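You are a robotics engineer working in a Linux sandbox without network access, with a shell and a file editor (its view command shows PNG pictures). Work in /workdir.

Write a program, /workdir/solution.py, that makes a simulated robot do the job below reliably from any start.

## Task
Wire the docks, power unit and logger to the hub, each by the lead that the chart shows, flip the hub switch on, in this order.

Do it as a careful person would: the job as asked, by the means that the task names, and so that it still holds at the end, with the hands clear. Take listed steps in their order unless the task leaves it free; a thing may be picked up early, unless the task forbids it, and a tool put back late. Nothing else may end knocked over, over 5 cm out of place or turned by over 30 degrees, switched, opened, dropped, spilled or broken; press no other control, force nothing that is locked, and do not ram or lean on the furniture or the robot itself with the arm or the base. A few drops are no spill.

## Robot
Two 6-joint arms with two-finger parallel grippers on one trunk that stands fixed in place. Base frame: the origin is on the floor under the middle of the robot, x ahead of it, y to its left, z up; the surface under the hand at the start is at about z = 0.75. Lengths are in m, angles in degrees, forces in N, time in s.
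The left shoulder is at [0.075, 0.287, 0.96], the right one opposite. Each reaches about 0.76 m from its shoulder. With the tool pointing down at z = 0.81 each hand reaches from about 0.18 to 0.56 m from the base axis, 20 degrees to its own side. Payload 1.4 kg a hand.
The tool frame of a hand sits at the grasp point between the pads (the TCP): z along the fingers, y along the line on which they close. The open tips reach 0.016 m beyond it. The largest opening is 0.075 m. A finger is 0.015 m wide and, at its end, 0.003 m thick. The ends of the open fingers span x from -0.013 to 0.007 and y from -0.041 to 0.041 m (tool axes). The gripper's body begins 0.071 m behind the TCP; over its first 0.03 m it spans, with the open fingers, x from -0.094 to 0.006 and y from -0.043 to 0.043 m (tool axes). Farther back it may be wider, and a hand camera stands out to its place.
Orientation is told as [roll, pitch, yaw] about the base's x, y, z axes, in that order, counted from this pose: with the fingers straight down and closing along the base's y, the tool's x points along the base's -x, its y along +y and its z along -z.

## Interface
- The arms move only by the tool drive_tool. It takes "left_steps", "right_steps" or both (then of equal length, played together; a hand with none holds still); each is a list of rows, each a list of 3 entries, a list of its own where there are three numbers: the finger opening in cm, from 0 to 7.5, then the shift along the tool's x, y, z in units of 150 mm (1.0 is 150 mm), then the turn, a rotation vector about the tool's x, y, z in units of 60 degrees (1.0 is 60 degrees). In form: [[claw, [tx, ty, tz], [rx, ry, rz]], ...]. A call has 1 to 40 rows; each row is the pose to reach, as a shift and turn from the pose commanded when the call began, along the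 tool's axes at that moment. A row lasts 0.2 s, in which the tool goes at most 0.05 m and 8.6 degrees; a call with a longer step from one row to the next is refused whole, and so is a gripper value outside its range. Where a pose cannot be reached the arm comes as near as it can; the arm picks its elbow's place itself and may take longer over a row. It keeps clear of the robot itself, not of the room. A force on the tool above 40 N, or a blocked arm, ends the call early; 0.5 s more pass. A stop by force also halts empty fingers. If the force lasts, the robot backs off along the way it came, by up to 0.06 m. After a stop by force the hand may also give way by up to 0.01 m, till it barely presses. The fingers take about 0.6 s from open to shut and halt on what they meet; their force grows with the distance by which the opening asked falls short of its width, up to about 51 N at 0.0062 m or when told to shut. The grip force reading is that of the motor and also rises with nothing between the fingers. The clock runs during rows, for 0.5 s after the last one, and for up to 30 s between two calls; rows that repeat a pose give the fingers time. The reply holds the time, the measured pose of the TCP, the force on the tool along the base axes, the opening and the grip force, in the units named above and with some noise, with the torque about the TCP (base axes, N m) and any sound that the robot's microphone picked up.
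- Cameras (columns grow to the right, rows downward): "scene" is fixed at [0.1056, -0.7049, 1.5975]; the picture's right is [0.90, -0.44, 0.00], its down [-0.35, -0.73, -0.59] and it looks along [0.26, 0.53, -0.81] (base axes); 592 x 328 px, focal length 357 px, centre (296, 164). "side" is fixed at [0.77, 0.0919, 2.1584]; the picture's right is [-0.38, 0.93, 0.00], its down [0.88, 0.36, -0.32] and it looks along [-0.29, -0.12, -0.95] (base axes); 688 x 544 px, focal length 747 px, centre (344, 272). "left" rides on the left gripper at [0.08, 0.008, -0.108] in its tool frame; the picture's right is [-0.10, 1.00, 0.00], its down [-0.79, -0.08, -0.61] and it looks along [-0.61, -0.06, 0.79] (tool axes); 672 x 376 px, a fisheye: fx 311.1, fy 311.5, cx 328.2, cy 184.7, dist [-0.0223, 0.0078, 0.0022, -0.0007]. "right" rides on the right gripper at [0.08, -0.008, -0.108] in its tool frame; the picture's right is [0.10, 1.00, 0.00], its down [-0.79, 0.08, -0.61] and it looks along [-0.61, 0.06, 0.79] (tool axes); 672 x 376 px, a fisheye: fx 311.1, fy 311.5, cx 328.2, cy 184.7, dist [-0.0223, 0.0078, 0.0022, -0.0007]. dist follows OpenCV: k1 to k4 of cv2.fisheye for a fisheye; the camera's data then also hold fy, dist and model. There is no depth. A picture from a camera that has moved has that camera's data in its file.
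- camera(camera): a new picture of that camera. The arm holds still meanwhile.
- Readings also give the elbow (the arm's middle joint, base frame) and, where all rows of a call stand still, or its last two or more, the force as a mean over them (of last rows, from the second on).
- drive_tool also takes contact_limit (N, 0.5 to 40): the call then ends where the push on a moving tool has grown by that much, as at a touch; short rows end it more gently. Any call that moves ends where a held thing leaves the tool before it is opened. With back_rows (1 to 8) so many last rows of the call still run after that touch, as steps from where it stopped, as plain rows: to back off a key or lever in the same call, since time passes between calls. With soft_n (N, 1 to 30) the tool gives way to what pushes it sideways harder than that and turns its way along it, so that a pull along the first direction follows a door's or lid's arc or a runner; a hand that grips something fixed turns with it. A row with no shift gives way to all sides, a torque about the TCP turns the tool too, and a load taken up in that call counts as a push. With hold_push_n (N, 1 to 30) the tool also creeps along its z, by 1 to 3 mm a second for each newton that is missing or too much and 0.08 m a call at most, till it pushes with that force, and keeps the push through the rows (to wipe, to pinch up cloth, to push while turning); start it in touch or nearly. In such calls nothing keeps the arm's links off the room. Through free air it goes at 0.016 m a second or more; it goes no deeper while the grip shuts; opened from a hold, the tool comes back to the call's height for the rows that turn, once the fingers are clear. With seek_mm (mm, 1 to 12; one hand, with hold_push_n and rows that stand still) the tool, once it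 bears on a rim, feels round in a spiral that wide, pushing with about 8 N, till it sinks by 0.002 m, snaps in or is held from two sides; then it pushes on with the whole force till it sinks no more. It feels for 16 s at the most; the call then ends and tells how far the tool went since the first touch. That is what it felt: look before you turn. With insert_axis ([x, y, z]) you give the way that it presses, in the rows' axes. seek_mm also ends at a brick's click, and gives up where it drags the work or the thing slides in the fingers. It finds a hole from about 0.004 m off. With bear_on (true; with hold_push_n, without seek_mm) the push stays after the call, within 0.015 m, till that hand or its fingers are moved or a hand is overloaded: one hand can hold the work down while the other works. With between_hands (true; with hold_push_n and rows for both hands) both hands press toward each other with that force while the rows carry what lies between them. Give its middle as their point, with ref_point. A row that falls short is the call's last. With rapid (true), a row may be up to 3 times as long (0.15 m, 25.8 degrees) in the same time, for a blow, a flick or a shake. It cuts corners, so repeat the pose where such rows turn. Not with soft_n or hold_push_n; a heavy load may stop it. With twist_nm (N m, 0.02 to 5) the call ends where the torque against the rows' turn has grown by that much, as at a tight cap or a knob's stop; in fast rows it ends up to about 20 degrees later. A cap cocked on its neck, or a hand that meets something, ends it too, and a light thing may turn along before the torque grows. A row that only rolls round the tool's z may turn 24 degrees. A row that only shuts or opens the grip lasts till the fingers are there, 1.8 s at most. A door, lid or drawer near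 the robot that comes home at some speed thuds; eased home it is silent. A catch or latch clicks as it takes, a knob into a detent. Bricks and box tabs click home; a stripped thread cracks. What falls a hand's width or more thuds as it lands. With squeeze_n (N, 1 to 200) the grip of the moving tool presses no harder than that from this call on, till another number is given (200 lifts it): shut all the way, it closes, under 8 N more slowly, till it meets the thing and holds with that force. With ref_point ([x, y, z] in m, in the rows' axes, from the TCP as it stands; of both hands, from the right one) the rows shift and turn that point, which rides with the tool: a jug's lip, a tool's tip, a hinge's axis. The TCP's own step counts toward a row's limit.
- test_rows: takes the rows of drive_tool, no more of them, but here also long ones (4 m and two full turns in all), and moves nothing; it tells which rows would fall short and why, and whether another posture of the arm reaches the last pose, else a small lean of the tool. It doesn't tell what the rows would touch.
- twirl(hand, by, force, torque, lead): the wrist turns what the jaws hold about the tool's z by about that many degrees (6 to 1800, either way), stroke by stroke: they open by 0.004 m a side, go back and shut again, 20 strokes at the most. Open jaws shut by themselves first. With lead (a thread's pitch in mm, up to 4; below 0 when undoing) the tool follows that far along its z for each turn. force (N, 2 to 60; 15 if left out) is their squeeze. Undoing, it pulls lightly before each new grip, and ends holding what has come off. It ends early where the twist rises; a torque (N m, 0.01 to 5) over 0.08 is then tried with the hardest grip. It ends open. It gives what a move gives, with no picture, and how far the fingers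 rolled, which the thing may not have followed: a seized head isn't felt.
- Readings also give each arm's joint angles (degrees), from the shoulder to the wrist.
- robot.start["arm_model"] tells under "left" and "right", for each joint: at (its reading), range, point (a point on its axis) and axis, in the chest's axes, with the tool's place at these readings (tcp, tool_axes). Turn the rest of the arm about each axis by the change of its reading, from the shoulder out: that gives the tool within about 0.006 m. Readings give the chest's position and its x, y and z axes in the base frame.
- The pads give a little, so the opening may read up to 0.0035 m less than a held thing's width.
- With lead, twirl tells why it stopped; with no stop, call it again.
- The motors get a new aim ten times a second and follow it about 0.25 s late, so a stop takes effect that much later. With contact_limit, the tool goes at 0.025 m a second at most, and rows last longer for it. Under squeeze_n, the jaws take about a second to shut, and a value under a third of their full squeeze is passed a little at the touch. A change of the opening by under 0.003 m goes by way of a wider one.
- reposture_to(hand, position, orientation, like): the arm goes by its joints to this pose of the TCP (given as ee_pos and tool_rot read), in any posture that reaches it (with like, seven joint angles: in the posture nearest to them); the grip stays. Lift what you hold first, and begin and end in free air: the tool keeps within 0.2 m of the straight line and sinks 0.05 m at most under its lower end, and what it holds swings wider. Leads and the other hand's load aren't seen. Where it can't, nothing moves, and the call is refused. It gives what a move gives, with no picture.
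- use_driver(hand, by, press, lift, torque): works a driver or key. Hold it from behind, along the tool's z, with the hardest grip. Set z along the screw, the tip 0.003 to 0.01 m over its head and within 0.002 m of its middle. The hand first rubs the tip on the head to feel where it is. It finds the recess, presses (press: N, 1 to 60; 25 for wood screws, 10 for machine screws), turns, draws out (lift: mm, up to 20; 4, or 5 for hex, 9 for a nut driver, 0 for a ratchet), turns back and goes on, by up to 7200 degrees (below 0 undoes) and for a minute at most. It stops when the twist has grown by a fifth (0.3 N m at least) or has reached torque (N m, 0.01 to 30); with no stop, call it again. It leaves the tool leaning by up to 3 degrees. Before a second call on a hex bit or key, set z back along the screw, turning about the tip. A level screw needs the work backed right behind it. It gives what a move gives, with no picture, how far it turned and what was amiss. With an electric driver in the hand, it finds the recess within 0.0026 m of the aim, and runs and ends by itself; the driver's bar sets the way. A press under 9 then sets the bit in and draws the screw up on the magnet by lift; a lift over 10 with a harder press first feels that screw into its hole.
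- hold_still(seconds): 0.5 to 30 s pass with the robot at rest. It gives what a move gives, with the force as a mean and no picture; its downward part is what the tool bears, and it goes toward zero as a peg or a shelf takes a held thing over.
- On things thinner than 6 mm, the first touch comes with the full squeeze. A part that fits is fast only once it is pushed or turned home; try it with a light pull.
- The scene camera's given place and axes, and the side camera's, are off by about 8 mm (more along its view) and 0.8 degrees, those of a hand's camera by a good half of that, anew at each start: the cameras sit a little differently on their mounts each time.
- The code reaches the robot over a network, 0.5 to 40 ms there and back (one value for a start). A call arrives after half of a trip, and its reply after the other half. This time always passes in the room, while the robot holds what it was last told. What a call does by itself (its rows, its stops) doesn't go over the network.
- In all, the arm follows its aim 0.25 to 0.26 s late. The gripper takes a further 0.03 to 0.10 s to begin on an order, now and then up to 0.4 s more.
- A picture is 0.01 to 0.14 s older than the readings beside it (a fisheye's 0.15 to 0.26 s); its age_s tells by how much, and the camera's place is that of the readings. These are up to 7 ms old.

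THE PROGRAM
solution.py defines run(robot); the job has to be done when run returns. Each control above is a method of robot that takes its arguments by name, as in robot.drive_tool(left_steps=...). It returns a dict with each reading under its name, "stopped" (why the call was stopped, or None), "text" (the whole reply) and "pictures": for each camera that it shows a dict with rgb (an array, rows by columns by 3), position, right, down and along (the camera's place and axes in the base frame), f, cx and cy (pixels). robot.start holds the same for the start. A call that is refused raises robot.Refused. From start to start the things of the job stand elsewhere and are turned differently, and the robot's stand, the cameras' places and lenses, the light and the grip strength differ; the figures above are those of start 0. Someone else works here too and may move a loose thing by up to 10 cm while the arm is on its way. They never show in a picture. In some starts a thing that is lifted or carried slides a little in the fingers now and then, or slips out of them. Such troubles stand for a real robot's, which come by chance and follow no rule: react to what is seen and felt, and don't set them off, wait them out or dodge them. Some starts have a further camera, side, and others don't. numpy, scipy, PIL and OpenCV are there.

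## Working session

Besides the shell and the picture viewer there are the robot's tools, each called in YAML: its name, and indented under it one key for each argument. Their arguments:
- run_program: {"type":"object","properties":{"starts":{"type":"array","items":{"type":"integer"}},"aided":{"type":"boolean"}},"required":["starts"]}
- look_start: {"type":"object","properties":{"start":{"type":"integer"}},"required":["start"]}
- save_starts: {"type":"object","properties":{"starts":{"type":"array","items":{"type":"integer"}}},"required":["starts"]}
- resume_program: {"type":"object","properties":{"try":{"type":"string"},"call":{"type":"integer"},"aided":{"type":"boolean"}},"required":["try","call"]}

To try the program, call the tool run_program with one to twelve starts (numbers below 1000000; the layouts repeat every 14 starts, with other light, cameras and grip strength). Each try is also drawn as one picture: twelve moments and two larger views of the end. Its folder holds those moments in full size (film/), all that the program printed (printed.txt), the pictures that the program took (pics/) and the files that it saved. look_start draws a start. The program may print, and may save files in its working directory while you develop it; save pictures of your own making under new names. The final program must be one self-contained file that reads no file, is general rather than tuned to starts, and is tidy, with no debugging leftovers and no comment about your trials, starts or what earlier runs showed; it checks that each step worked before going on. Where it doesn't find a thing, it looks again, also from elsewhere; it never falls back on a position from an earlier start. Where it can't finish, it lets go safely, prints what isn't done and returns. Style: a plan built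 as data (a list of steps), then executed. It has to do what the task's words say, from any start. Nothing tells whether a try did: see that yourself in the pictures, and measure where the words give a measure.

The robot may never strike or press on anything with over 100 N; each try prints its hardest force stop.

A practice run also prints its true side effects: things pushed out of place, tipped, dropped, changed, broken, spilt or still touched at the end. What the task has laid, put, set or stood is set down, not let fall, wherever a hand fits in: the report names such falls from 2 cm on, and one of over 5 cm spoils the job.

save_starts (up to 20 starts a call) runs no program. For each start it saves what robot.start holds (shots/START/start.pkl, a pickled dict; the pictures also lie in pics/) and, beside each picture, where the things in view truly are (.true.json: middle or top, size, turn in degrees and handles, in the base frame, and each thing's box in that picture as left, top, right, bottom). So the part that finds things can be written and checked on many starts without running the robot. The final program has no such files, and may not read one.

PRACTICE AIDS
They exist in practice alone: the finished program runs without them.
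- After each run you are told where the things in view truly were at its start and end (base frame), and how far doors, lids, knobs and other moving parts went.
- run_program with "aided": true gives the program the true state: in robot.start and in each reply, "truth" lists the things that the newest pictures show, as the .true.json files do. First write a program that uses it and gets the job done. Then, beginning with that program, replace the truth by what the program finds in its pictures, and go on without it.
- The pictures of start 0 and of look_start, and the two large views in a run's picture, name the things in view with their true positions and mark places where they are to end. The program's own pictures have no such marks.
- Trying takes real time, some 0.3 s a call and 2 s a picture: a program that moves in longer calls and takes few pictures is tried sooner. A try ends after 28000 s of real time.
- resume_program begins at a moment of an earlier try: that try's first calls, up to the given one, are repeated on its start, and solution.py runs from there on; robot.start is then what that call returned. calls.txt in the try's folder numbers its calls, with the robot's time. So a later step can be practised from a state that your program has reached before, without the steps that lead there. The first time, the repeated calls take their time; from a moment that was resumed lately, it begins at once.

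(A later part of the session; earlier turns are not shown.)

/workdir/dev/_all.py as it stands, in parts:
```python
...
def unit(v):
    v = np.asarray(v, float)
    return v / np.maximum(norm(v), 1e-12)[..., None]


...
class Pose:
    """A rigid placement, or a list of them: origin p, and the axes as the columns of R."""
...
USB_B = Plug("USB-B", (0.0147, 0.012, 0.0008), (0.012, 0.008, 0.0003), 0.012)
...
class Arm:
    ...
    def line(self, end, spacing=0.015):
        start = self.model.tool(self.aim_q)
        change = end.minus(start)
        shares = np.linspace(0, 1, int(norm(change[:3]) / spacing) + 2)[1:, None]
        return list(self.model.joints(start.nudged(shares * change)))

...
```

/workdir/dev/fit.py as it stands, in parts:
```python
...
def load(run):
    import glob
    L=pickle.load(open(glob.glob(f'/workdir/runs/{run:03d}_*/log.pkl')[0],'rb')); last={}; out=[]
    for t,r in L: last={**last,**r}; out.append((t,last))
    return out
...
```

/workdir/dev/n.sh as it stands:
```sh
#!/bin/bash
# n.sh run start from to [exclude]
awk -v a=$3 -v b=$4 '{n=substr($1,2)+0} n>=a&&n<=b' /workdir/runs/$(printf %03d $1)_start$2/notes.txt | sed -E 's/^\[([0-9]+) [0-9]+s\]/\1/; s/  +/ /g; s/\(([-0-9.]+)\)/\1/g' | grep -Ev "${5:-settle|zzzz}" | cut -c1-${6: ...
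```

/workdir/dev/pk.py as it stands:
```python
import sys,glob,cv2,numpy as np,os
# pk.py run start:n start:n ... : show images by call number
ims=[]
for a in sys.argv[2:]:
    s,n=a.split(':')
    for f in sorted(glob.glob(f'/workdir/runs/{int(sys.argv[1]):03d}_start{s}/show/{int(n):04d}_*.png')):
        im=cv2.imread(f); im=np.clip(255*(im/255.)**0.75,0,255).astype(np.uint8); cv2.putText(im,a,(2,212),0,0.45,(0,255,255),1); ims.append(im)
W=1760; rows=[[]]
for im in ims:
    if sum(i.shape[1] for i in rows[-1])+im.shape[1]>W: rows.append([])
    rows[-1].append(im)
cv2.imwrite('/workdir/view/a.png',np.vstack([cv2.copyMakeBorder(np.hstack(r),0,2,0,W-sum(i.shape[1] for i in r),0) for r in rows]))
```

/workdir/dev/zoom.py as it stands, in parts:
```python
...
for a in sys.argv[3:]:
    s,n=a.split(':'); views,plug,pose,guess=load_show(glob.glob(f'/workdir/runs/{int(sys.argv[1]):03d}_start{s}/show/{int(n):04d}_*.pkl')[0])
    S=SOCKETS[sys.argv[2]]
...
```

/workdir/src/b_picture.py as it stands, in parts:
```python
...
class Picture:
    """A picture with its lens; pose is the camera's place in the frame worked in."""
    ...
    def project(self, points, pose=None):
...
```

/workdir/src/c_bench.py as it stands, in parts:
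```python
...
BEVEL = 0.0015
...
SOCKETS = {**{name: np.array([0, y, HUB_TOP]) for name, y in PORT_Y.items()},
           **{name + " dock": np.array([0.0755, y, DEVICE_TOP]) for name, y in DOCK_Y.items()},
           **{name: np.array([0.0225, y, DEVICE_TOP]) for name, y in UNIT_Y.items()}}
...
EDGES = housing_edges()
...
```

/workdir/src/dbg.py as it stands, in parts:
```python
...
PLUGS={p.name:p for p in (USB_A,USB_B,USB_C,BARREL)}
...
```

View /workdir/view/a.png

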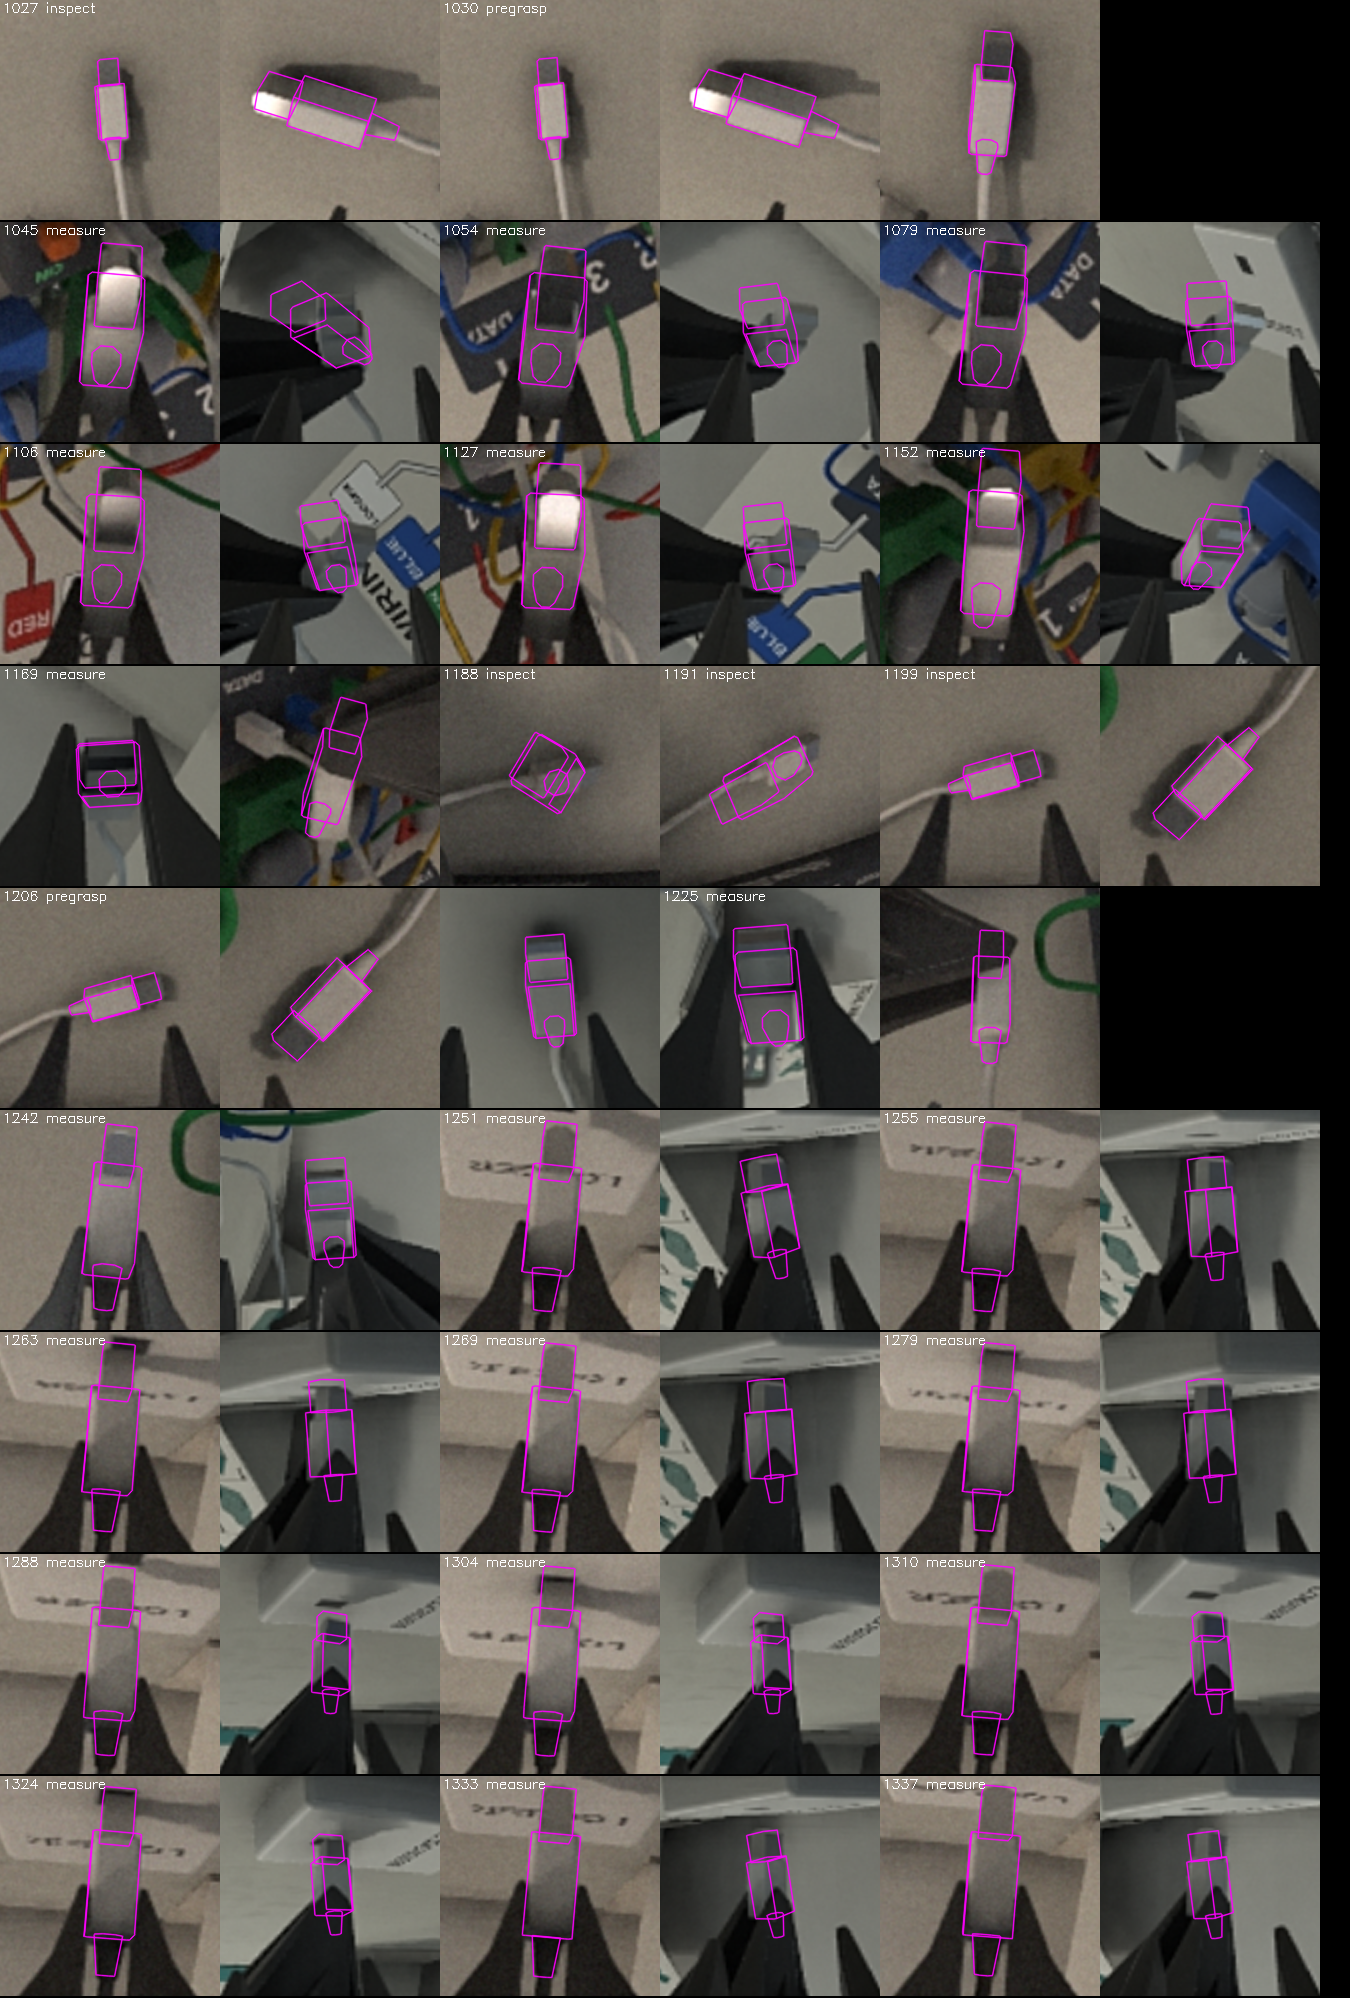

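```bash
cd /workdir; cat src/b_picture.py src/d_plug.py
```

```text
# ---------------------------------------------------------------- pictures

PAINT = {"table": (125, 125, 118), "red": (150, 30, 30), "yellow": (180, 140, 25), "green": (25, 100, 45),
         "blue": (30, 60, 150), "white": (170, 170, 165), "black": (44, 46, 54), "orange": (190, 85, 25)}


def hues(log_rgb):
    """Red against green, yellow against blue, and lightness."""
    r, g, b = np.moveaxis(log_rgb, -1, 0)
    return np.stack([r - g, (r + g) / 2 - b, 0.2 * (r + g + b)], -1).astype(np.float32)


TINT = {name: hues(np.log(np.array(rgb) + 12.0) - np.log(np.array(PAINT["table"]) + 12.0))
        for name, rgb in PAINT.items()}


class Picture:
    """A picture with its lens; pose is the camera's place in the frame worked in."""

    def __init__(self, data):
        self.rgb = np.asarray(data["rgb"])
        axes = np.column_stack([data["right"], data["down"], data["along"]])
        self.given = self.pose = Pose(data["position"], Rotation.from_matrix(axes).as_matrix())
        self.focal = np.array([data["f"], data.get("fy", data["f"])], float)
        self.centre = np.array([data["cx"], data["cy"]], float)
        self.dist = data.get("dist")
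        self.log = cv2.GaussianBlur(np.log(self.rgb.astype(np.float32) + 12), (0, 0), 0.7)
        height, width = self.rgb.shape[:2]
        grid = np.stack(np.meshgrid(np.arange(0, width, 2), np.arange(0, height, 2)), -1)
        self.rays = (self.ray(grid) @ self.pose.R).astype(np.float32)
        inside = ((grid > 2) & (grid < [width - 4, height - 4])).all(-1) & (self.rays[..., 2] > 0.53)
        self.depth = np.where(inside, 9, 0).astype(np.float32)
        self.behind = {colour: ~inside for colour in PAINT}
        self.likeness = lru_cache(None)(self.colour_likeness)
        self.tool = None

    def bend(self, angle):
        a2, k = angle * angle, self.dist
        return 1 + a2 * (k[0] + a2 * (k[1] + a2 * (k[2] + a2 * k[3])))

    def project(self, points, pose=None):
        pose = self.pose if pose is None else pose
        d = (np.asarray(points) - pose.p) @ pose.R
        if self.dist is None:
            return self.centre + self.focal * d[..., :2] / np.maximum(d[..., 2:], 1e-3)
        radius = np.maximum(norm(d[..., :2]), 1e-9)
        angle = np.arctan2(radius, d[..., 2])
        scale = angle * self.bend(np.minimum(angle, 1.4)) / radius
        return self.centre + self.focal * d[..., :2] * scale[..., None]

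    def ray(self, pixels):
        m = (np.asarray(pixels, float) - self.centre) / self.focal
        if self.dist is None:
            return unit(np.concatenate([m, np.ones_like(m[..., :1])], -1)) @ self.pose.R.T
        bent = angle = np.maximum(norm(m), 1e-9)[..., None]
        for _ in range(4):
            angle = bent / self.bend(angle)
        return np.concatenate([m / bent * np.sin(angle), np.cos(angle)], -1) @ self.pose.R.T

    def sample(self, pixels, image=None):
        image = self.log if image is None else image
        flat = pixels.reshape(-1, 2).astype(np.float32)
        grid = np.pad(flat, ((0, 256 - len(flat) % 256), (0, 0))).reshape(-1, 256, 2)
        out = cv2.remap(image, grid, None, cv2.INTER_LINEAR, borderMode=cv2.BORDER_REPLICATE)
        return out.reshape((-1,) + image.shape[2:])[:len(flat)].reshape(pixels.shape[:-1] + image.shape[2:])

    def sees(self, pixels, distance=5.0):
        """Whether the view through these pixels is free for that distance."""
        column, row = np.moveaxis(np.rint(pixels / 2).astype(int), -1, 0)
        return self.depth[row.clip(0, len(self.depth) - 1), column.clip(0, self.depth.shape[1] - 1)] > distance

    def cover(self, solid, place, colours, margin=0.0):
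        """Notes that a solid of these colours stands in the view."""
        camera = place.inv() @ self.pose
        pixels = self.project(solid.points, camera)
        low = np.clip(pixels.min(0) / 2 - 12, 0, 9999).astype(int)
        high = np.clip(pixels.max(0) / 2 + 12, 0, 9999).astype(int)
        window = np.s_[low[1]:high[1], low[0]:high[0]]
        depth = solid.hit(camera.p, self.rays[window] @ camera.R.T.astype(np.float32), margin)
        self.depth[window] = np.minimum(self.depth[window], depth)
        for colour in colours:
            self.behind[colour][window] |= depth < 9

    def colour_likeness(self, colour):
        """For each pixel, from 0 to 1: how much it looks like a lead of this colour."""
        tones = hues(self.log)
        rays = self.rays @ self.pose.R.T
        spot = self.pose.p + rays * self.pose.p[2] / np.maximum(-rays[..., 2:], 1e-3)
        free = self.depth > 5
        table = free & (np.abs(spot[..., 0]) < 0.25) & (np.abs(spot[..., 1]) < 0.5)
        level = np.median(tones[::2, ::2][table if table.sum() > 500 else self.depth > 0], 0)
        plain = np.where(free, tones[::2, ::2, 2], level[2])[::2, ::2]
        plain = cv2.medianBlur(np.clip(128 + 150 * (plain - level[2]), 0, 255).astype(np.uint8), 23)
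        light = tones[..., 2] - level[2] - (cv2.resize(plain, tones.shape[1::-1]) - 128.0) / 150
        chroma = tones[..., :2] - level[:2]
        if colour == "black":
            like = -light / 0.3 - 0.4 - 3 * np.maximum(norm(chroma) - 0.25, 0)
        elif colour == "white":
            like = light / 0.12 - 0.1 - 5 * np.maximum(norm(chroma) - 0.15, 0)
        else:
            tint = TINT[colour][:2] / norm(TINT[colour][:2]) ** 2
            like = 2 * chroma @ tint - 2.5 * np.abs(chroma @ [tint[1], -tint[0]]) - 0.15
        return np.clip(like, 0, 1).astype(np.float32)

    def edge_offsets(self, pixels, normals, reach):
        """How far along its normal each run of pixels lies from an edge, and how clear that is."""
        steps = np.arange(-reach - 1, reach + 1.1, 0.5)
        profile = self.sample(pixels[:, None] + steps[:, None, None] * normals[:, None, None]).mean(2)
        slope, steps = norm(profile[:, 2:] - profile[:, :-2]), steps[1:-1]
        peaks = np.zeros_like(slope)
        peaks[:, 1:-1] = slope[:, 1:-1] * (slope[:, 1:-1] >= np.maximum(slope[:, 2:], slope[:, :-2]))
        best = (np.minimum(peaks, 0.3) * np.exp(-(steps / reach) ** 2)).argmax(1).clip(1, len(steps) - 2)
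        rows = np.arange(len(best))
        before, top, after = (slope[rows, best + k] for k in (-1, 0, 1))
        between = np.clip(0.5 * (before - after) / np.minimum(before - 2 * top + after, -1e-6), -1, 1)
        return steps[best] + 0.5 * between, peaks[rows, best]


# ---------------------------------------------------------------- the plugs
# A plug's frame lies in the face of its body from which the metal end stands out. z points
# to the tip, x along the wide side.

BODY = 0.025
MIDDLE = np.array([0, 0, -BODY / 2])
CORD_END = np.array([0, 0, -0.035])
CORD = 0.29
END_FOR_END = Pose(2 * MIDDLE, about(Y, 180))


def prism_edges(width, thickness, bevel, z0, z1, taper=1.0):
    """The edges of a bevelled bar: both ends, and the normals of the faces on the left and right."""
    x, y = width / 2, thickness / 2
    ring = np.array([[x, y - bevel, 0], [x - bevel, y, 0], [bevel - x, y, 0], [-x, y - bevel, 0]])
    ring, after = np.vstack([ring, -ring]), np.roll(np.arange(8), -1)
    low, high = taper * ring + z0 * Z, ring + z1 * Z
    faces, caps = unit(np.cross(low[after] - low, high - low)), np.tile(Z, (8, 1))
    return np.concatenate([np.stack(edges, 1) for edges in ((low[after], high[after], faces, faces[after]),
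                                                            (high, high[after], caps, faces),
                                                            (low, low[after], faces, -caps))])


class Plug:
    """A kind of plug: width, thickness and bevel of its body and its metal end, and that end's length."""

    def __init__(self, name, body, metal, length):
        self.name, self.size, self.tip, self.round = name, np.array(body[:2]), length * Z, body[0] == body[1]
        parts = [prism_edges(*body, -BODY, 0), prism_edges(0.007, 0.007, 0.002, CORD_END[2], -BODY, 0.65),
                 prism_edges(*metal, 0, length)]
        self.edges, self.part = np.concatenate(parts), np.repeat([0, 1, 2], 24)
        self.corners, self.ends = np.unique(self.edges[:, :2].reshape(-1, 3).round(6), axis=0, return_inverse=True)
        self.crease = (np.abs(self.edges[:, 2:, 1]).max(1) > 0.9) & (self.part == 0) & (not self.round)
        self.body = np.array([[*-self.size / 2, -BODY], [*self.size / 2, 0]])
        self.metal = np.array([[x * metal[0], 0, z * length] for x in (-0.3, 0, 0.3) for z in (0.2, 0.4, 0.6, 0.85)])


USB_A = Plug("USB-A", (0.0158, 0.0086, 0.0007), (0.012, 0.0045, 0.0003), 0.0095)
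USB_C = Plug("USB-C", (0.0127, 0.008, 0.0006), (0.0085, 0.0028, 0.0008), 0.007)
USB_B = Plug("USB-B", (0.0147, 0.012, 0.0008), (0.012, 0.008, 0.0003), 0.012)
BARREL = Plug("barrel", (0.0107, 0.0107, 0.0031), (0.0053, 0.0053, 0.0015), 0.010)


class View:
    """A picture made ready to judge poses of a plug near a place, in the frame that origin is the pose of.

    In a hand's shade a white plug looks like the table. There only what is unlike the tone at the place counts.
    """

    def __init__(self, picture, colour, place, origin=Pose(), slack=0.0007, in_hand=False):
        self.picture, self.camera = picture, origin.inv() @ picture.pose
        self.distance = norm(place - self.camera.p)
        scale = picture.focal[0] / self.distance
        self.slack = slack * scale
        behind, covered = (cv2.resize(mask.astype(np.uint8), picture.log.shape[1::-1], interpolation=cv2.INTER_NEAREST) > 0
                           for mask in (picture.behind[colour], picture.depth < self.distance + 0.01))
        if in_hand and colour == "white":
            pixels = picture.project(place + RANDOM.normal(0, 0.003, (200, 3)), self.camera)
            free, tones = picture.sees(pixels, self.distance + 0.01), hues(picture.log)
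            tones -= np.median(picture.sample(pixels[free] if free.sum() > 10 else pixels, tones), 0)
            like = -0.5 * np.clip(np.maximum(np.abs(tones[..., 2]) / 0.2 - 0.8, norm(tones[..., :2]) / 0.2 - 0.7), 0, 1)
        else:
            like = picture.likeness(colour) - 0.5
            block = np.ones((int(0.012 * scale) * 2 + 3,) * 2, np.uint8)
            behind |= cv2.morphologyEx((like > -0.2).astype(np.uint8), cv2.MORPH_OPEN, block) > 0
        known = ~np.where(like > 0, behind, covered)
        self.like = like * known
        self.weight, self.vivid = 0.1 if colour == "white" else 0.2, colour in DOCK_Y
        amounts = np.dstack([self.like, known, np.ones_like(like)])
        self.sums = (np.cumsum(amounts, 1) - amounts / 2).astype(np.float32)
        self.layers = np.dstack([picture.log, ~covered]).astype(np.float32)

    def evidence(self, plug, poses, shifts=0.0, blur=1.0):
        """For each pose: colour in the outline, its area in view, colour on the metal, sharp edges and all edges in view."""
        seen = self.camera.inv() @ poses
        eye = seen.inv().p
        corners, metal = ((self.picture.project(seen @ points, Pose()) + shifts).astype(np.float32)
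                          for points in (plug.corners, plug.metal))
        left, right = (eye @ plug.edges[:, k].T > dot(plug.edges[:, 0], plug.edges[:, k]) for k in (2, 3))
        pose, edge = np.nonzero(((left != right) | left & plug.crease) & (seen.p[:, 2:] > 0.08))
        start = corners[pose, plug.ends[2 * edge]]
        run, outline = corners[pose, plug.ends[2 * edge + 1]] - start, right[pose, edge] * 1.0 - left[pose, edge]
        pixels = start[:, None] + run[:, None] * np.linspace(0.1, 0.9, 5, dtype=np.float32)[:, None]

        def total(amount):
            return np.bincount(pose, amount, len(poses))

        middles = np.where([True, False], corners.mean(1)[pose, None], pixels)
        across = self.picture.sample(pixels, self.sums) - self.picture.sample(middles, self.sums)
        inside, plastic = outline * run[:, 1] * across.mean(1).T, plug.part[edge] < 2
        crossings = (plug.body[:, None, None] - plug.metal) / (eye[:, None] - plug.metal + 1e-9)
        enter, leave = crossings.min(0).max(-1), crossings.max(0).min(-1)
        before, behind, like = (leave > enter) & (enter < 0), (leave > enter) & (enter > 0), self.picture.sample(metal, self.like)
        stray = (before * like + self.vivid * ~behind * np.maximum(like, 0)).mean(1) * total(inside[2] * ~plastic)
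        aside = (blur * unit(run)[:, None, ::-1] * [1, -1]).astype(np.float32)
        one, two = (self.picture.sample(pixels + s * aside, self.layers) for s in (1, -1))
        free = one[..., 3] * two[..., 3]
        contrast = norm(np.einsum("nkc,nk->nc", (one - two)[..., :3], free)) / (free.sum(1) + 0.1)
        shown = np.where(outline != 0, 1, 0.4) * np.where(plastic, 1, 1 - behind.mean(1)[pose])
        length = shown * norm(run) * free.mean(1)
        return (total(inside[0] * plastic), total(inside[1] * plastic), stray,
                total(length * contrast / (contrast + 0.2 * blur)), total(length))

    def score(self, plug, poses, shifts=0.0, blur=1.0):
        colour, _, stray, sharp, length = self.evidence(plug, poses, shifts, blur)
        return self.weight * (colour - stray) + 0.6 * (sharp - 0.3 * length)

    def agreement(self, plug, pose):
        """How well the colour fills the outline, from -1 to 1, and how sharp the edges are, from 0 to 1."""
        shifts = 0.5 * np.stack(np.meshgrid(range(-4, 5), range(-4, 5)), -1).reshape(-1, 1, 2)
        poses = pose.shifted(np.zeros((len(shifts), 3)))
        best = self.score(plug, poses, shifts).argmax()
        colour, area, _, sharp, length = (amount[best] for amount in self.evidence(plug, poses, shifts))
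        return 2 * colour / max(area, 30), sharp / max(length, 30)


def fit_plug(plug, views, guess, spread, extra=lambda poses: 0, rounds=14, count=250):
    """The plug's pose near the guess, and its score.

    spread is the doubt of the body's middle along the plug's axes, and about them in degrees.
    """
    def poses(v):
        turn = spin(v[..., 3:6])
        return guess @ Pose(v[..., :3] + MIDDLE - turn @ MIDDLE, turn)

    def score(v, progress):
        tried = poses(v)
        return extra(tried) + sum(view.score(plug, tried, v[:, None, 6 + 2 * k:8 + 2 * k], max(1, 2.5 - 2.5 * progress))
                                  for k, view in enumerate(views))

    turns = np.radians(spread[3:]) * [1, 1, 0.01 if plug.round else 1]
    spread = np.concatenate([spread[:3], turns, np.repeat([view.slack for view in views], 2)])
    best, points = anneal(score, np.diag(spread ** 2), rounds, count, 3 * count)
    return poses(best), points


def resting(plug):
    """A score for lying on the table, most likely flat."""
    def score(poses):
        low = (poses @ plug.corners)[..., 2].min(-1)
        rolled = np.minimum(np.abs(poses.x[:, 2]), np.abs(poses.y[:, 2]) + 0.08) * (not plug.round)
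        tipped = np.hypot(poses.z[:, 2], rolled)
        return 8 * np.exp(-(tipped / 0.1) ** 2 - (low / 0.002) ** 2) - (np.minimum(low, 0) / 0.001) ** 2 - 2 * np.tanh(low / 0.01)
    return score


def fit_resting(plug, views, starts):
    """The pose and score of a loose plug near one of these starts, whichever way it is rolled."""
    def best_of(poses):
        return max((fit_plug(plug, views, pose, [0.002, 0.002, 0.002, 8, 8, 20], resting(plug), 12, 150) for pose in poses),
                   key=lambda fit: fit[1])

    first = best_of([*starts, starts[-1] @ END_FOR_END])
    if plug.round:
        return first
    return max(first, best_of(first[0] @ Pose(R=about(Z, roll)) for roll in (50, 90, 130)), key=lambda fit: fit[1])


def search_plugs(plug, colour, pictures, allowed, most):
    """Plugs of this colour in pictures from above, the likeliest first, each as score and pose."""
    yaws, heights = np.meshgrid(np.arange(0, 360, 20), [plug.size[1] / 2, 0.016, 0.032, 0.05, 0.075, 0.105])
    turns = about(Z, yaws.ravel()) @ about(X, np.where(heights.ravel() > 0.01, 112, 90))
    views = [View(picture, colour, picture.pose.p * [1, 1, 0.1], slack=0.0012) for picture in pictures]
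    seeds = []
    for view, picture in zip(views, pictures):
        blobs = uniform_filter(np.maximum(view.like, 0), 7) - uniform_filter(picture.likeness(colour), 25) / 2
        rows, columns = np.nonzero((blobs == maximum_filter(blobs, 15)) & (blobs > 0.03))
        rays = picture.ray(np.column_stack([columns, rows])[np.argsort(-blobs[rows, columns])])
        spots = picture.pose.p + rays[:, None] * ((picture.pose.p[2] - heights.ravel()) / np.maximum(-rays[:, 2:], 0.01))[..., None]
        for spot in spots[allowed(spots).any(1)][:12]:
            poses = Pose(spot - turns @ MIDDLE, turns)[allowed(spot)]
            scores = resting(plug)(poses) + sum(view.score(plug, poses, blur=2) for view in views)
            seeds.append((scores.max(), poses[scores.argmax()]))
    found = []
    for _, seed in sorted(seeds, key=lambda s: -s[0]):
        if len(found) < most and all(norm(seed @ MIDDLE - pose @ MIDDLE) > 0.015 for _, pose in found):
            fits = [fit_plug(plug, views, start, [0.003, 0.004, 0.003, 12, 12, 20], resting(plug), 9, 150)[::-1]
                    for start in (seed, seed @ END_FOR_END)]
            found.append(max(fits, key=lambda fit: fit[0]))
    return sorted(found, key=lambda fit: -fit[0])


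def slack_lead(start, out, end, into):
    """Points along a lead that leaves its two ends in these directions."""
    t, reach = np.linspace(0, 1, 30)[:, None], np.linspace(0.02, 0.25, 24)[:, None, None]
    curves = ((1 - t) ** 3 * start + 3 * t * (1 - t) ** 2 * (start + reach * out)
              + 3 * t * t * (1 - t) * (end + reach * into) + t ** 3 * end)
    curves[..., 2] = np.maximum(curves[..., 2], 0.002)
    return curves[np.abs(norm(np.diff(curves, axis=1)).sum(1) - CORD).argmin()]


def trace_lead(curve, colour, pictures):
    """Bends the curve onto the lead in these pictures."""
    t = np.linspace(0, np.pi, len(curve))[:, None]
    bumps, maps = np.sin(t * [1, 2, 3]) * np.sin(t) ** 0.7, []
    for picture in pictures:
        view = View(picture, colour, curve.mean(0))
        away = cv2.distanceTransform((view.like < 0.01).astype(np.uint8), cv2.DIST_L2, 3)
        maps.append(np.where(view.like == 0, np.minimum(away, 4), away))

    def score(v, progress):
        curves = curve + bumps @ v.reshape(-1, 3, 3)
        seen = sum(np.exp(-picture.sample(picture.project(curves), away) / (12 - 8 * progress)).sum(-1)
                   for picture, away in zip(pictures, maps))
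        stretch = norm(np.diff(curves, axis=1)).sum(1) - CORD
        return seen - (stretch / 0.015) ** 2 + 200 * np.minimum(curves[..., 2], 0).sum(-1)

    bends = anneal(score, np.diag(np.repeat([0.035, 0.02, 0.012], 3) ** 2), 14, 300, 2000)[0]
    return curve + bumps @ bends.reshape(3, 3)
```

```bash
cd /workdir/dev; ./n.sh 30 11 1130 1420 'travel|settle|search|inspect' 170 | head -60; python3 pk.py 30 $(ls ../runs/030_start11/show/*.png | sed 's/.*\///; s/_.*//' | awk '$1>=1135 && $1<=1345 {printf "11:%d ", $1}')
```

```text
1150 plan right 2 16.0 start 1.1 seat 1.9 twist 0 53 69 5 ('right', (72, 1, -25.0), (123, 2, 3.0), 0.2, 2.8, 0.8) ('left', (123, 2, 3.0), (35, 2, -25.0), 0.2, 3.9, 1.3)
1153 pregrasp [ -96.3 -397.5 7.6] yaw 174.3 dip 2.3 roll 12.0 [0.75 0.61] grip slant 72.0 [ 0. -0. -25.] 30.8 roll -5.0
1163 at grasp [2. 0.8 1.2]mm [ 0.4 -0.2 0.3]deg
1164 gap 13.7
1166 plan right 2 14.9 start 0.6 seat 1.9 twist -2 64 26 2 ('right', (0, 0, -13.0), (123, 2, 3.0), 0.3, 2.6, 0.8) ('left', (123, 2, 3.0), (35, 2, -25.0), 0.2, 3.3, 1.3)
1172 measure right 13.7 [ 0.4 0.1 -1.3] [0.2 0.5 0.6] slant 73.0 [100, 86, 86, 20] [[-0.15, 0.72], [-0.1, 0.54]] [(114, 0.7), (68, 0.78)] [-0.1 -0. 0.4] [ 0. 0.1 -0.4]
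1172 handover [ inf inf inf inf inf inf inf inf inf inf inf inf inf inf inf inf 14.6 12.2] 17
1180 taken 11.2 [-0.9 0.3 -0.1]mm [ 0.2 -0.1 0. ]deg
1185 measure left 11.2 [ 0.6 -0.3 0.7] [-0.8 -0.6 -0.3] slant 122.0 [79, 64, 64, 30] [[-0.13, 0.63], [-0.04, 0.77]] [(57, 0.75), (98, 0.73)] [-0.1 -0.1 0.2] [0.6 1.1 0.1]
1185 plan left 1 8.4 start 1.0 seat 1.9 twist -90 66 2 1 ('left', (0, 0, -13.0), (35, 2, -25.0), 0.6, 1.6, 1.3)
1191 measure left 11.2 [ 0.1 0.3 -0.5] [-1.5 -0.6 -0.6] slant 122.0 [32, 17, 17, -20] [[-0.49, 0.62], [-0.0, 0.37]] [(32, 0.8), (61, 0.76)] [-0.1 -0.3 0.1] [ 0.2 0.4 -0. 
1191 handover [inf 8.3 5.8 5.6 7.1 inf inf inf inf inf inf inf inf inf inf inf inf inf] 3
1199 taken 11.2 [0.2 0. 0.6]mm [ 0.2 0.2 -0.2]deg
1204 measure right 10.8 [-1. 0. 0.5] [-0.2 0.2 -0.2] slant 35.0 [47, 37, 38, 19] [[-0.3, 0.55], [-0.28, 0.61]] [(62, 0.75), (30, 0.83)] [ 0.1 0.4 -0.1] [-0.2 -0.4 0.2]
1204 plan right 0 3.1 start 1.2 seat 1.9 twist -136 64 0 0
1208 watch -5.0 twist 64
1213 measure right 10.8 [ 0.1 -0. 0. ] [-0.7 2.6 0.2] slant 38.0 [27, 22, 21, 9] [[-0.31, 0.47], [-0.08, 0.61]] [(38, 0.47), (24, 0.69)] [0. 0. 0.] [0. 0. 0.]
1223 press [0.5 0.5 0.3] False [-4.8, -0.2, 10.1]
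1225 wiggle [0.5 0.3 0.3] False [-5.0, 0.3, 9.0]
1227 measure right 10.8 [0.3 0. 0.3] [1. 1.5 0.3] slant 39.0 [22, 6, 5, 5] [[-0.28, 0.48], [-0.01, 0.55]] [(32, 0.44), (20, 0.56)] [0. 0. 0.] [0. 0. 0.]
1233 measure right 10.8 [0.4 0.1 0.1] [0.6 1.3 0.5] slant 39.0 [30, 20, 18, 4] [[-0.28, 0.46], [-0.07, 0.62]] [(39, 0.49), (22, 0.61)] [0. 0. 0.] [0. 0. 0.]
1241 press [-0.1 1.1 0.4] False [-1.8, -0.1, 9.6]
1243 wiggle [-0.3 0.9 0.1] False [-5.3, 0.4, 9.8]
1245 measure right 10.8 [ 0.3 -0.1 -0.2] [-0.3 -0.3 -0.1] slant 39.0 [20, 7, 7, 10] [[-0.28, 0.46], [-0.01, 0.57]] [(38, 0.51), (21, 0.58)] [ 0.1 -0.5 0.6] [0. 0. 0.]
1249 watch -4.1 twist 66
1254 measure right 10.8 [-1.3 0.1 1.1] [0.3 4.9 0.6] slant 44.0 [24, 5, 9, -1] [[-0.28, 0.47], [-0.03, 0.54]] [(23, 0.48), (28, 0.57)] [0. 0. 0.] [ 0.2 -0.2 0.3]
1265 test: right hand would fall short: row 5, 6 (row 5: the arm would meet the other arm; short by 0.006 m and 1.0 degrees; no clear posture reaches the last pose from h
1265 TROUBLE the right arm cannot go there: the arm would meet the other arm
1268 plan right 0 5.5 start 1.2 seat 4.3 twist 73 70 0 0
1276 watch -4.6 twist 68
1283 measure right 10.8 [ 0.2 -0.1 -0. ] [-0.1 0.2 -1.4] slant 44.0 [31, 17, 18, 17] [[-0.29, 0.5], [-0.06, 0.57]] [(41, 0.53), (24, 0.56)] [-0.5 0.1 -0.2] [0. 0. 0.]
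1293 press [ 1.1 1.3 -0.4] False [-4.5, -0.2, 12.3]
1295 wiggle [4.6 2.3 0.3] False [-0.5, -1.1, 8.9]
1297 measure right 10.8 [ 0.2 -0.2 -0.5] [0.2 0.7 0.2] slant 45.0 [10, 3, 3, -6] [[-0.29, 0.44], [-0.01, 0.48]] [(37, 0.5), (24, 0.56)] [0. 0. 0.] [0. 0. 0.]
1303 measure right 10.8 [ 1.1 -0.3 -0.9] [-0. -1.2 0.6] slant 43.0 [25, 15, 10, 15] [[-0.28, 0.5], [-0.06, 0.52]] [(43, 0.58), (27, 0.63)] [-0.2 0.9 -0.1] [0.1 0.2 0.3]
1313 press [-1.2 0.1 -0.2] False [-3.5, 0.4, 9.9]
1315 wiggle [ 1.4 2.7 -0.1] False [-3.0, -0.3, 11.1]
1317 measure right 10.8 [0.7 0.3 1.4] [-0.3 1.2 -1.5] slant 44.0 [11, 3, 4, 0] [[-0.24, 0.44], [-0.01, 0.48]] [(39, 0.51), (22, 0.51)] [-0.2 -0.2 1.2] [0. 0. 0.]
1321 watch -4.0 twist 70
1326 measure right 10.8 [ 0.3 0.3 -0.7] [-0.2 -1.8 0. ] slant 41.0 [26, 11, 7, 10] [[-0.29, 0.49], [-0.03, 0.54]] [(29, 0.52), (16, 0.57)] [-0.1 0.3 0.3] [0. 0. 0.]
1332 press [ 0.2 -0.4 0.7] False [-2.6, 0.6, 9.2]
1334 wiggle [ 1.4 -0.4 0.8] False [-2.5, -0.2, 9.8]
1336 measure right 10.8 [ 0.1 -0.1 -0.3] [ 0. -0.3 0.1] slant 41.0 [13, -4, 1, -8] [[-0.28, 0.46], [-0.03, 0.52]] [(35, 0.54), (15, 0.54)] [-0. 0. 0.9] [0. 0. 0.]
1342 measure right 10.8 [-0.1 -0. 1.3] [-0.4 4.5 -0. ] slant 46.0 [17, 4, 4, 6] [[-0.25, 0.47], [-0.02, 0.45]] [(24, 0.44), (14, 0.52)] [0. 0. 0.] [0. 0. 0.]
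1348 press [-0.8 -0.1 -0.7] False [-4.6, -0.5, 10.8]
1350 wiggle [4.9 2.2 0.2] False [-0.9, -0.2, 8.0]
1352 measure right 10.8 [-1. -0.1 -0.1] [ 0.7 -2.1 -0.3] slant 44.0 [11, -2, -1, -1] [[-0.28, 0.46], [-0.04, 0.48]] [(35, 0.49), (15, 0.54)] [0. 0. 0.] [0. 0. 0.]
1356 watch -3.0 twist 73
1361 measure right 10.8 [-0.9 -0. 0. ] [ 0.6 -5.5 0.9] slant 40.0 [31, 17, 16, 11] [[-0.28, 0.48], [-0.07, 0.62]] [(34, 0.49), (17, 0.53)] [0. 0. 0.] [0. 0. 0.]
1365 measure right 10.8 [ 0.4 -0. -0.5] [-0.3 0.8 -1. ] slant 41.0 [28, 14, 14, 11] [[-0.28, 0.46], [-0.11, 0.6]] [(37, 0.47), (21, 0.66)] [0. 0. 0.] [0. 0. 0.]
1377 press [-0.4 -0.1 -0.4] False [-1.9, 0.0, 9.4]
1379 wiggle [-0.6 0.8 -0.4] False [-4.4, -0.1, 10.3]
1381 measure right 10.8 [-0. 0.1 0.2] [ 0.8 -0.8 0.2] slant 40.0 [17, 10, 9, 8] [[-0.28, 0.44], [-0.07, 0.58]] [(41, 0.55), (19, 0.59)] [-0.1 -0.9 1.1] [0. 0. 0.]
1385 TROUBLE the white plug did not go into the socket logger
1388 plan right 0 7.8 start 1.1 seat 6.7 twist 69 69 0 0
1392 watch -5.2 twist 68
1397 measure right 10.8 [-0.2 0. 0.2] [ 0.2 -0.5 0.5] slant 40.0 [32, 17, 16, 12] [[-0.29, 0.49], [-0.11, 0.6]] [(37, 0.5), (17, 0.57)] [0. 0. 0.] [0. 0. 0.]
1407 press [-0.1 0.9 0.2] False [-4.2, 1.2, 9.5]
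1409 wiggle [0.3 2.4 0.1] False [-2.8, -0.4, 9.2]
1411 measure right 10.8 [-0.1 -0.1 0.3] [-0.3 0.2 -0.2] slant 41.0 [17, 9, 9, 5] [[-0.29, 0.45], [-0.07, 0.56]] [(41, 0.55), (20, 0.67)] [-0.1 -0.5 0.8] [0. 0. 0.]
```

View /workdir/view/a.png

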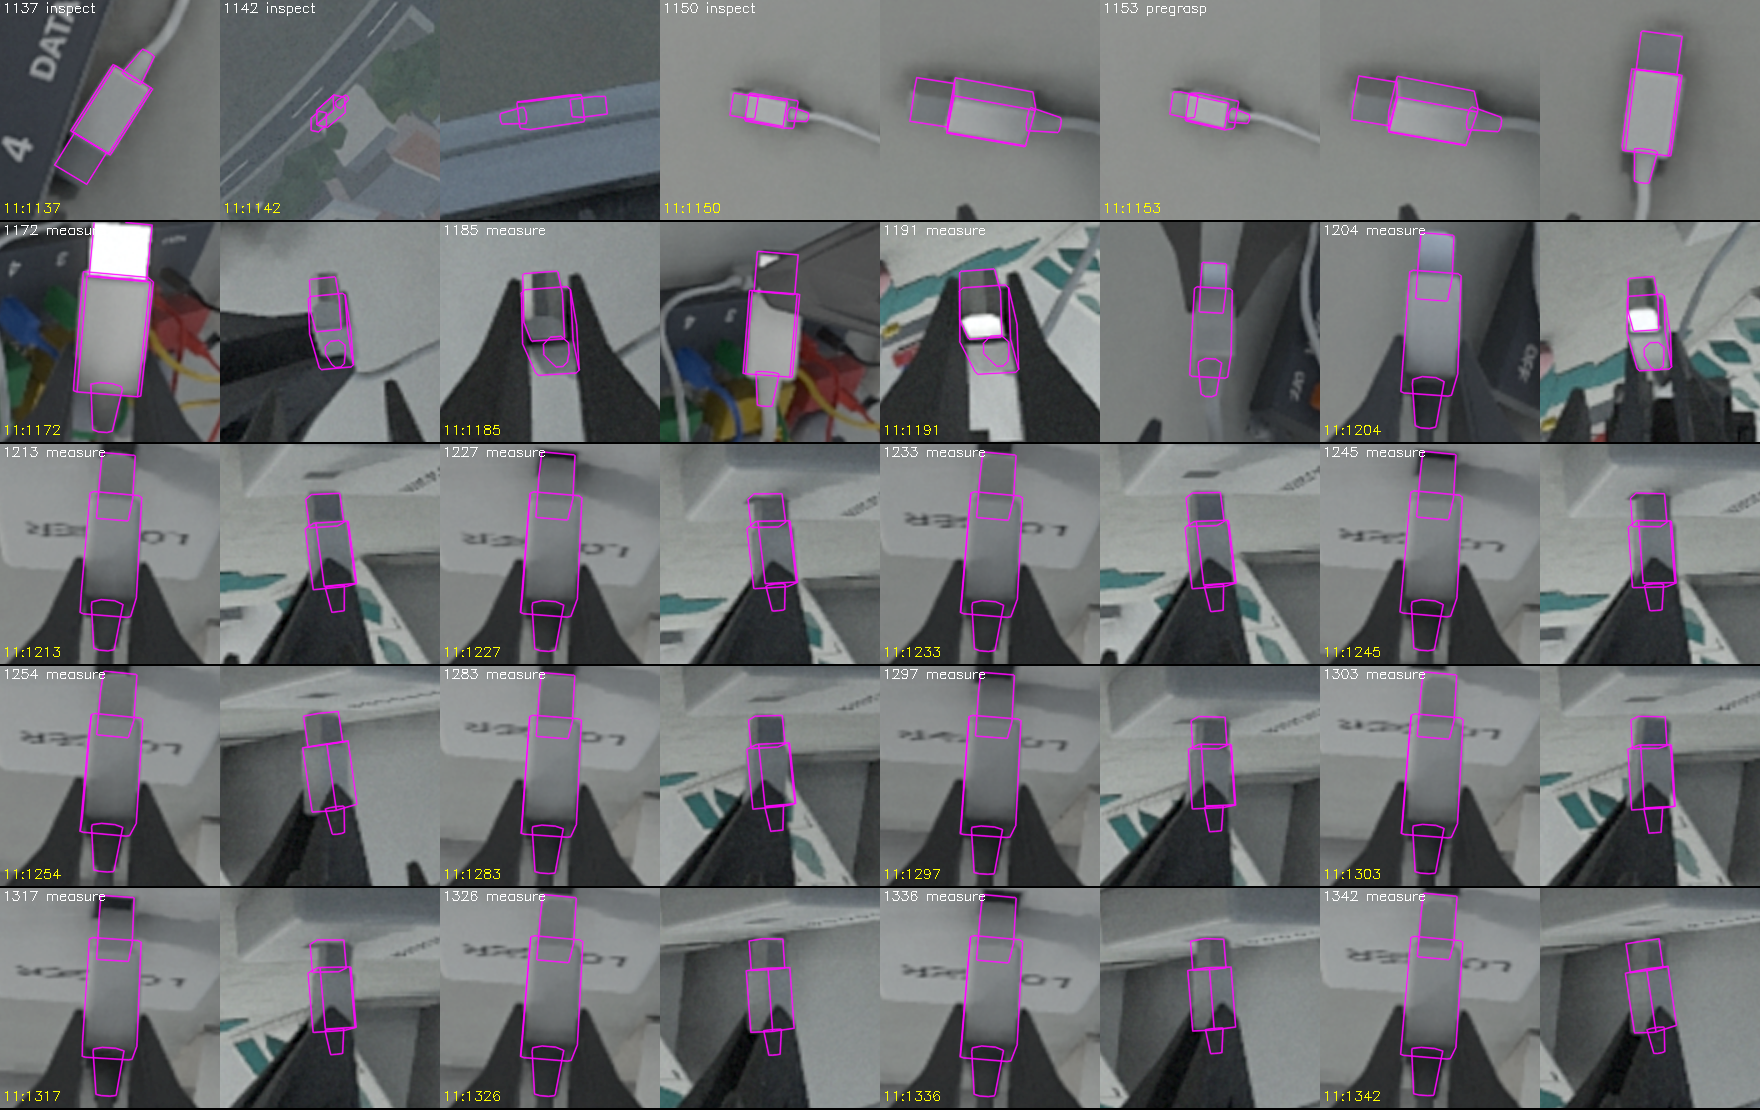

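```bash
cd /workdir/dev; cat lib.py; cat > so.py <<'E'
# so.py run socket start:n ... : crops about the socket, with the modelled socket and housings
from lib import *
ims=[]
S=SOCKETS[sys.argv[2].replace('_',' ')]; plug=USB_B
for a in sys.argv[3:]:
    s,n=a.split(':')
    for f in sorted(glob.glob(f'/workdir/runs/{int(sys.argv[1]):03d}_start{s}/show/{int(n):04d}_*.pkl')):
        views,name,pose,guess=pickle.load(open(f,'rb')); plug=PLUGS[name]
        for data,cam,depth,behind,args in views:
            pic=Picture(data); pic.pose=Pose(*cam); half=44; sc=5
            c=np.rint(pic.project(S+0.006*Z)).astype(int); off=c-half
            im=cv2.warpAffine(pic.rgb[...,::-1],np.float32([[sc,0,(-off[0]+.5)*sc-.5],[0,sc,(-off[1]+.5)*sc-.5]]),(2*half*sc,)*2,flags=cv2.INTER_CUBIC)
            im=np.clip(255*(im/np.percentile(im,99))**0.8,0,255).astype(np.uint8)
            w,t=plug.edges[48:,0,0].max(),plug.edges[48:,0,1].max()
            for p in S+np.array([[x*w,y*t,0] for x in(1,-1) for y in (1,-1)]):
                cv2.circle(im,tuple(np.rint((pic.project(p)-off+.5)*sc-.5).astype(int).tolist()),2,(0,255,0),-1)
            P=Pose(*args[2])@Pose(*pose)
            for p in P@np.array([[x*w,y*t,plug.tip[2]] for x in(1,-1) for y in (1,-1)]):
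                cv2.circle(im,tuple(np.rint((pic.project(p)-off+.5)*sc-.5).astype(int).tolist()),2,(255,0,255),-1)
            for e in EDGES:
                q=(pic.project(np.array([e[:3]-e[3:6],e[:3]+e[3:6]])+BEVEL*unit(e[6:9]+e[9:12]))-off+.5)*sc-.5
                if np.abs(q).max()<2000: cv2.line(im,*[tuple(np.rint(p).astype(int).tolist()) for p in q],(0,200,255),1)
            cv2.putText(im,a,(2,14),0,0.5,(0,255,255),1); ims.append(im)
while len(ims)%4: ims.append(0*ims[0])
cv2.imwrite('/workdir/view/a.png',np.vstack([np.hstack(ims[k:k+4]) for k in range(0,len(ims),4)]))
E
python3 so.py 30 logger 11:1213 11:1227 11:1245 11:1317 15:1288 15:1304
```

```text
import glob,sys,pickle
_src=''.join(open(f).read() for f in sorted(glob.glob('/workdir/src/[a-z]_*.py')))+open('/workdir/src/dbg.py').read()
open('/workdir/dev/_all.py','w').write(_src); exec(compile(_src,'/workdir/dev/_all.py','exec'))
def rundir(n,s='*'): return glob.glob(f'/workdir/runs/{n:03d}_start{s}')[0]
def runlog(n,s='*'):
    with open(rundir(n,s)+'/log.pkl','rb') as f:
        while True:
            try: yield pickle.load(f)
            except EOFError: return
def sheet(ims,cols,name='a'):
    H=max(i.shape[0] for i in ims); W=max(i.shape[1] for i in ims)
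    ims=[cv2.copyMakeBorder(i,0,H-i.shape[0],0,W-i.shape[1],0) for i in ims]
    while len(ims)%cols: ims.append(np.zeros_like(ims[0]))
    cv2.imwrite('/workdir/view/'+name+'.png',np.vstack([np.hstack(ims[k:k+cols]) for k in range(0,len(ims),cols)]))
def note(*a): print(*a)
def load_show(f):
    vs,name,pose,guess=pickle.load(open(f,'rb')); views=[]
    for data,pp,depth,behind,(colour,place,origin,slack) in vs:
        p=Picture(data); p.pose=Pose(*pp); p.depth=depth.astype(np.float32); p.behind[colour]=behind
        views.append(View(p,colour,place,Pose(*origin),slack,"measure" in f))
    return views,PLUGS[name],Pose(*pose),Pose(*guess)
```

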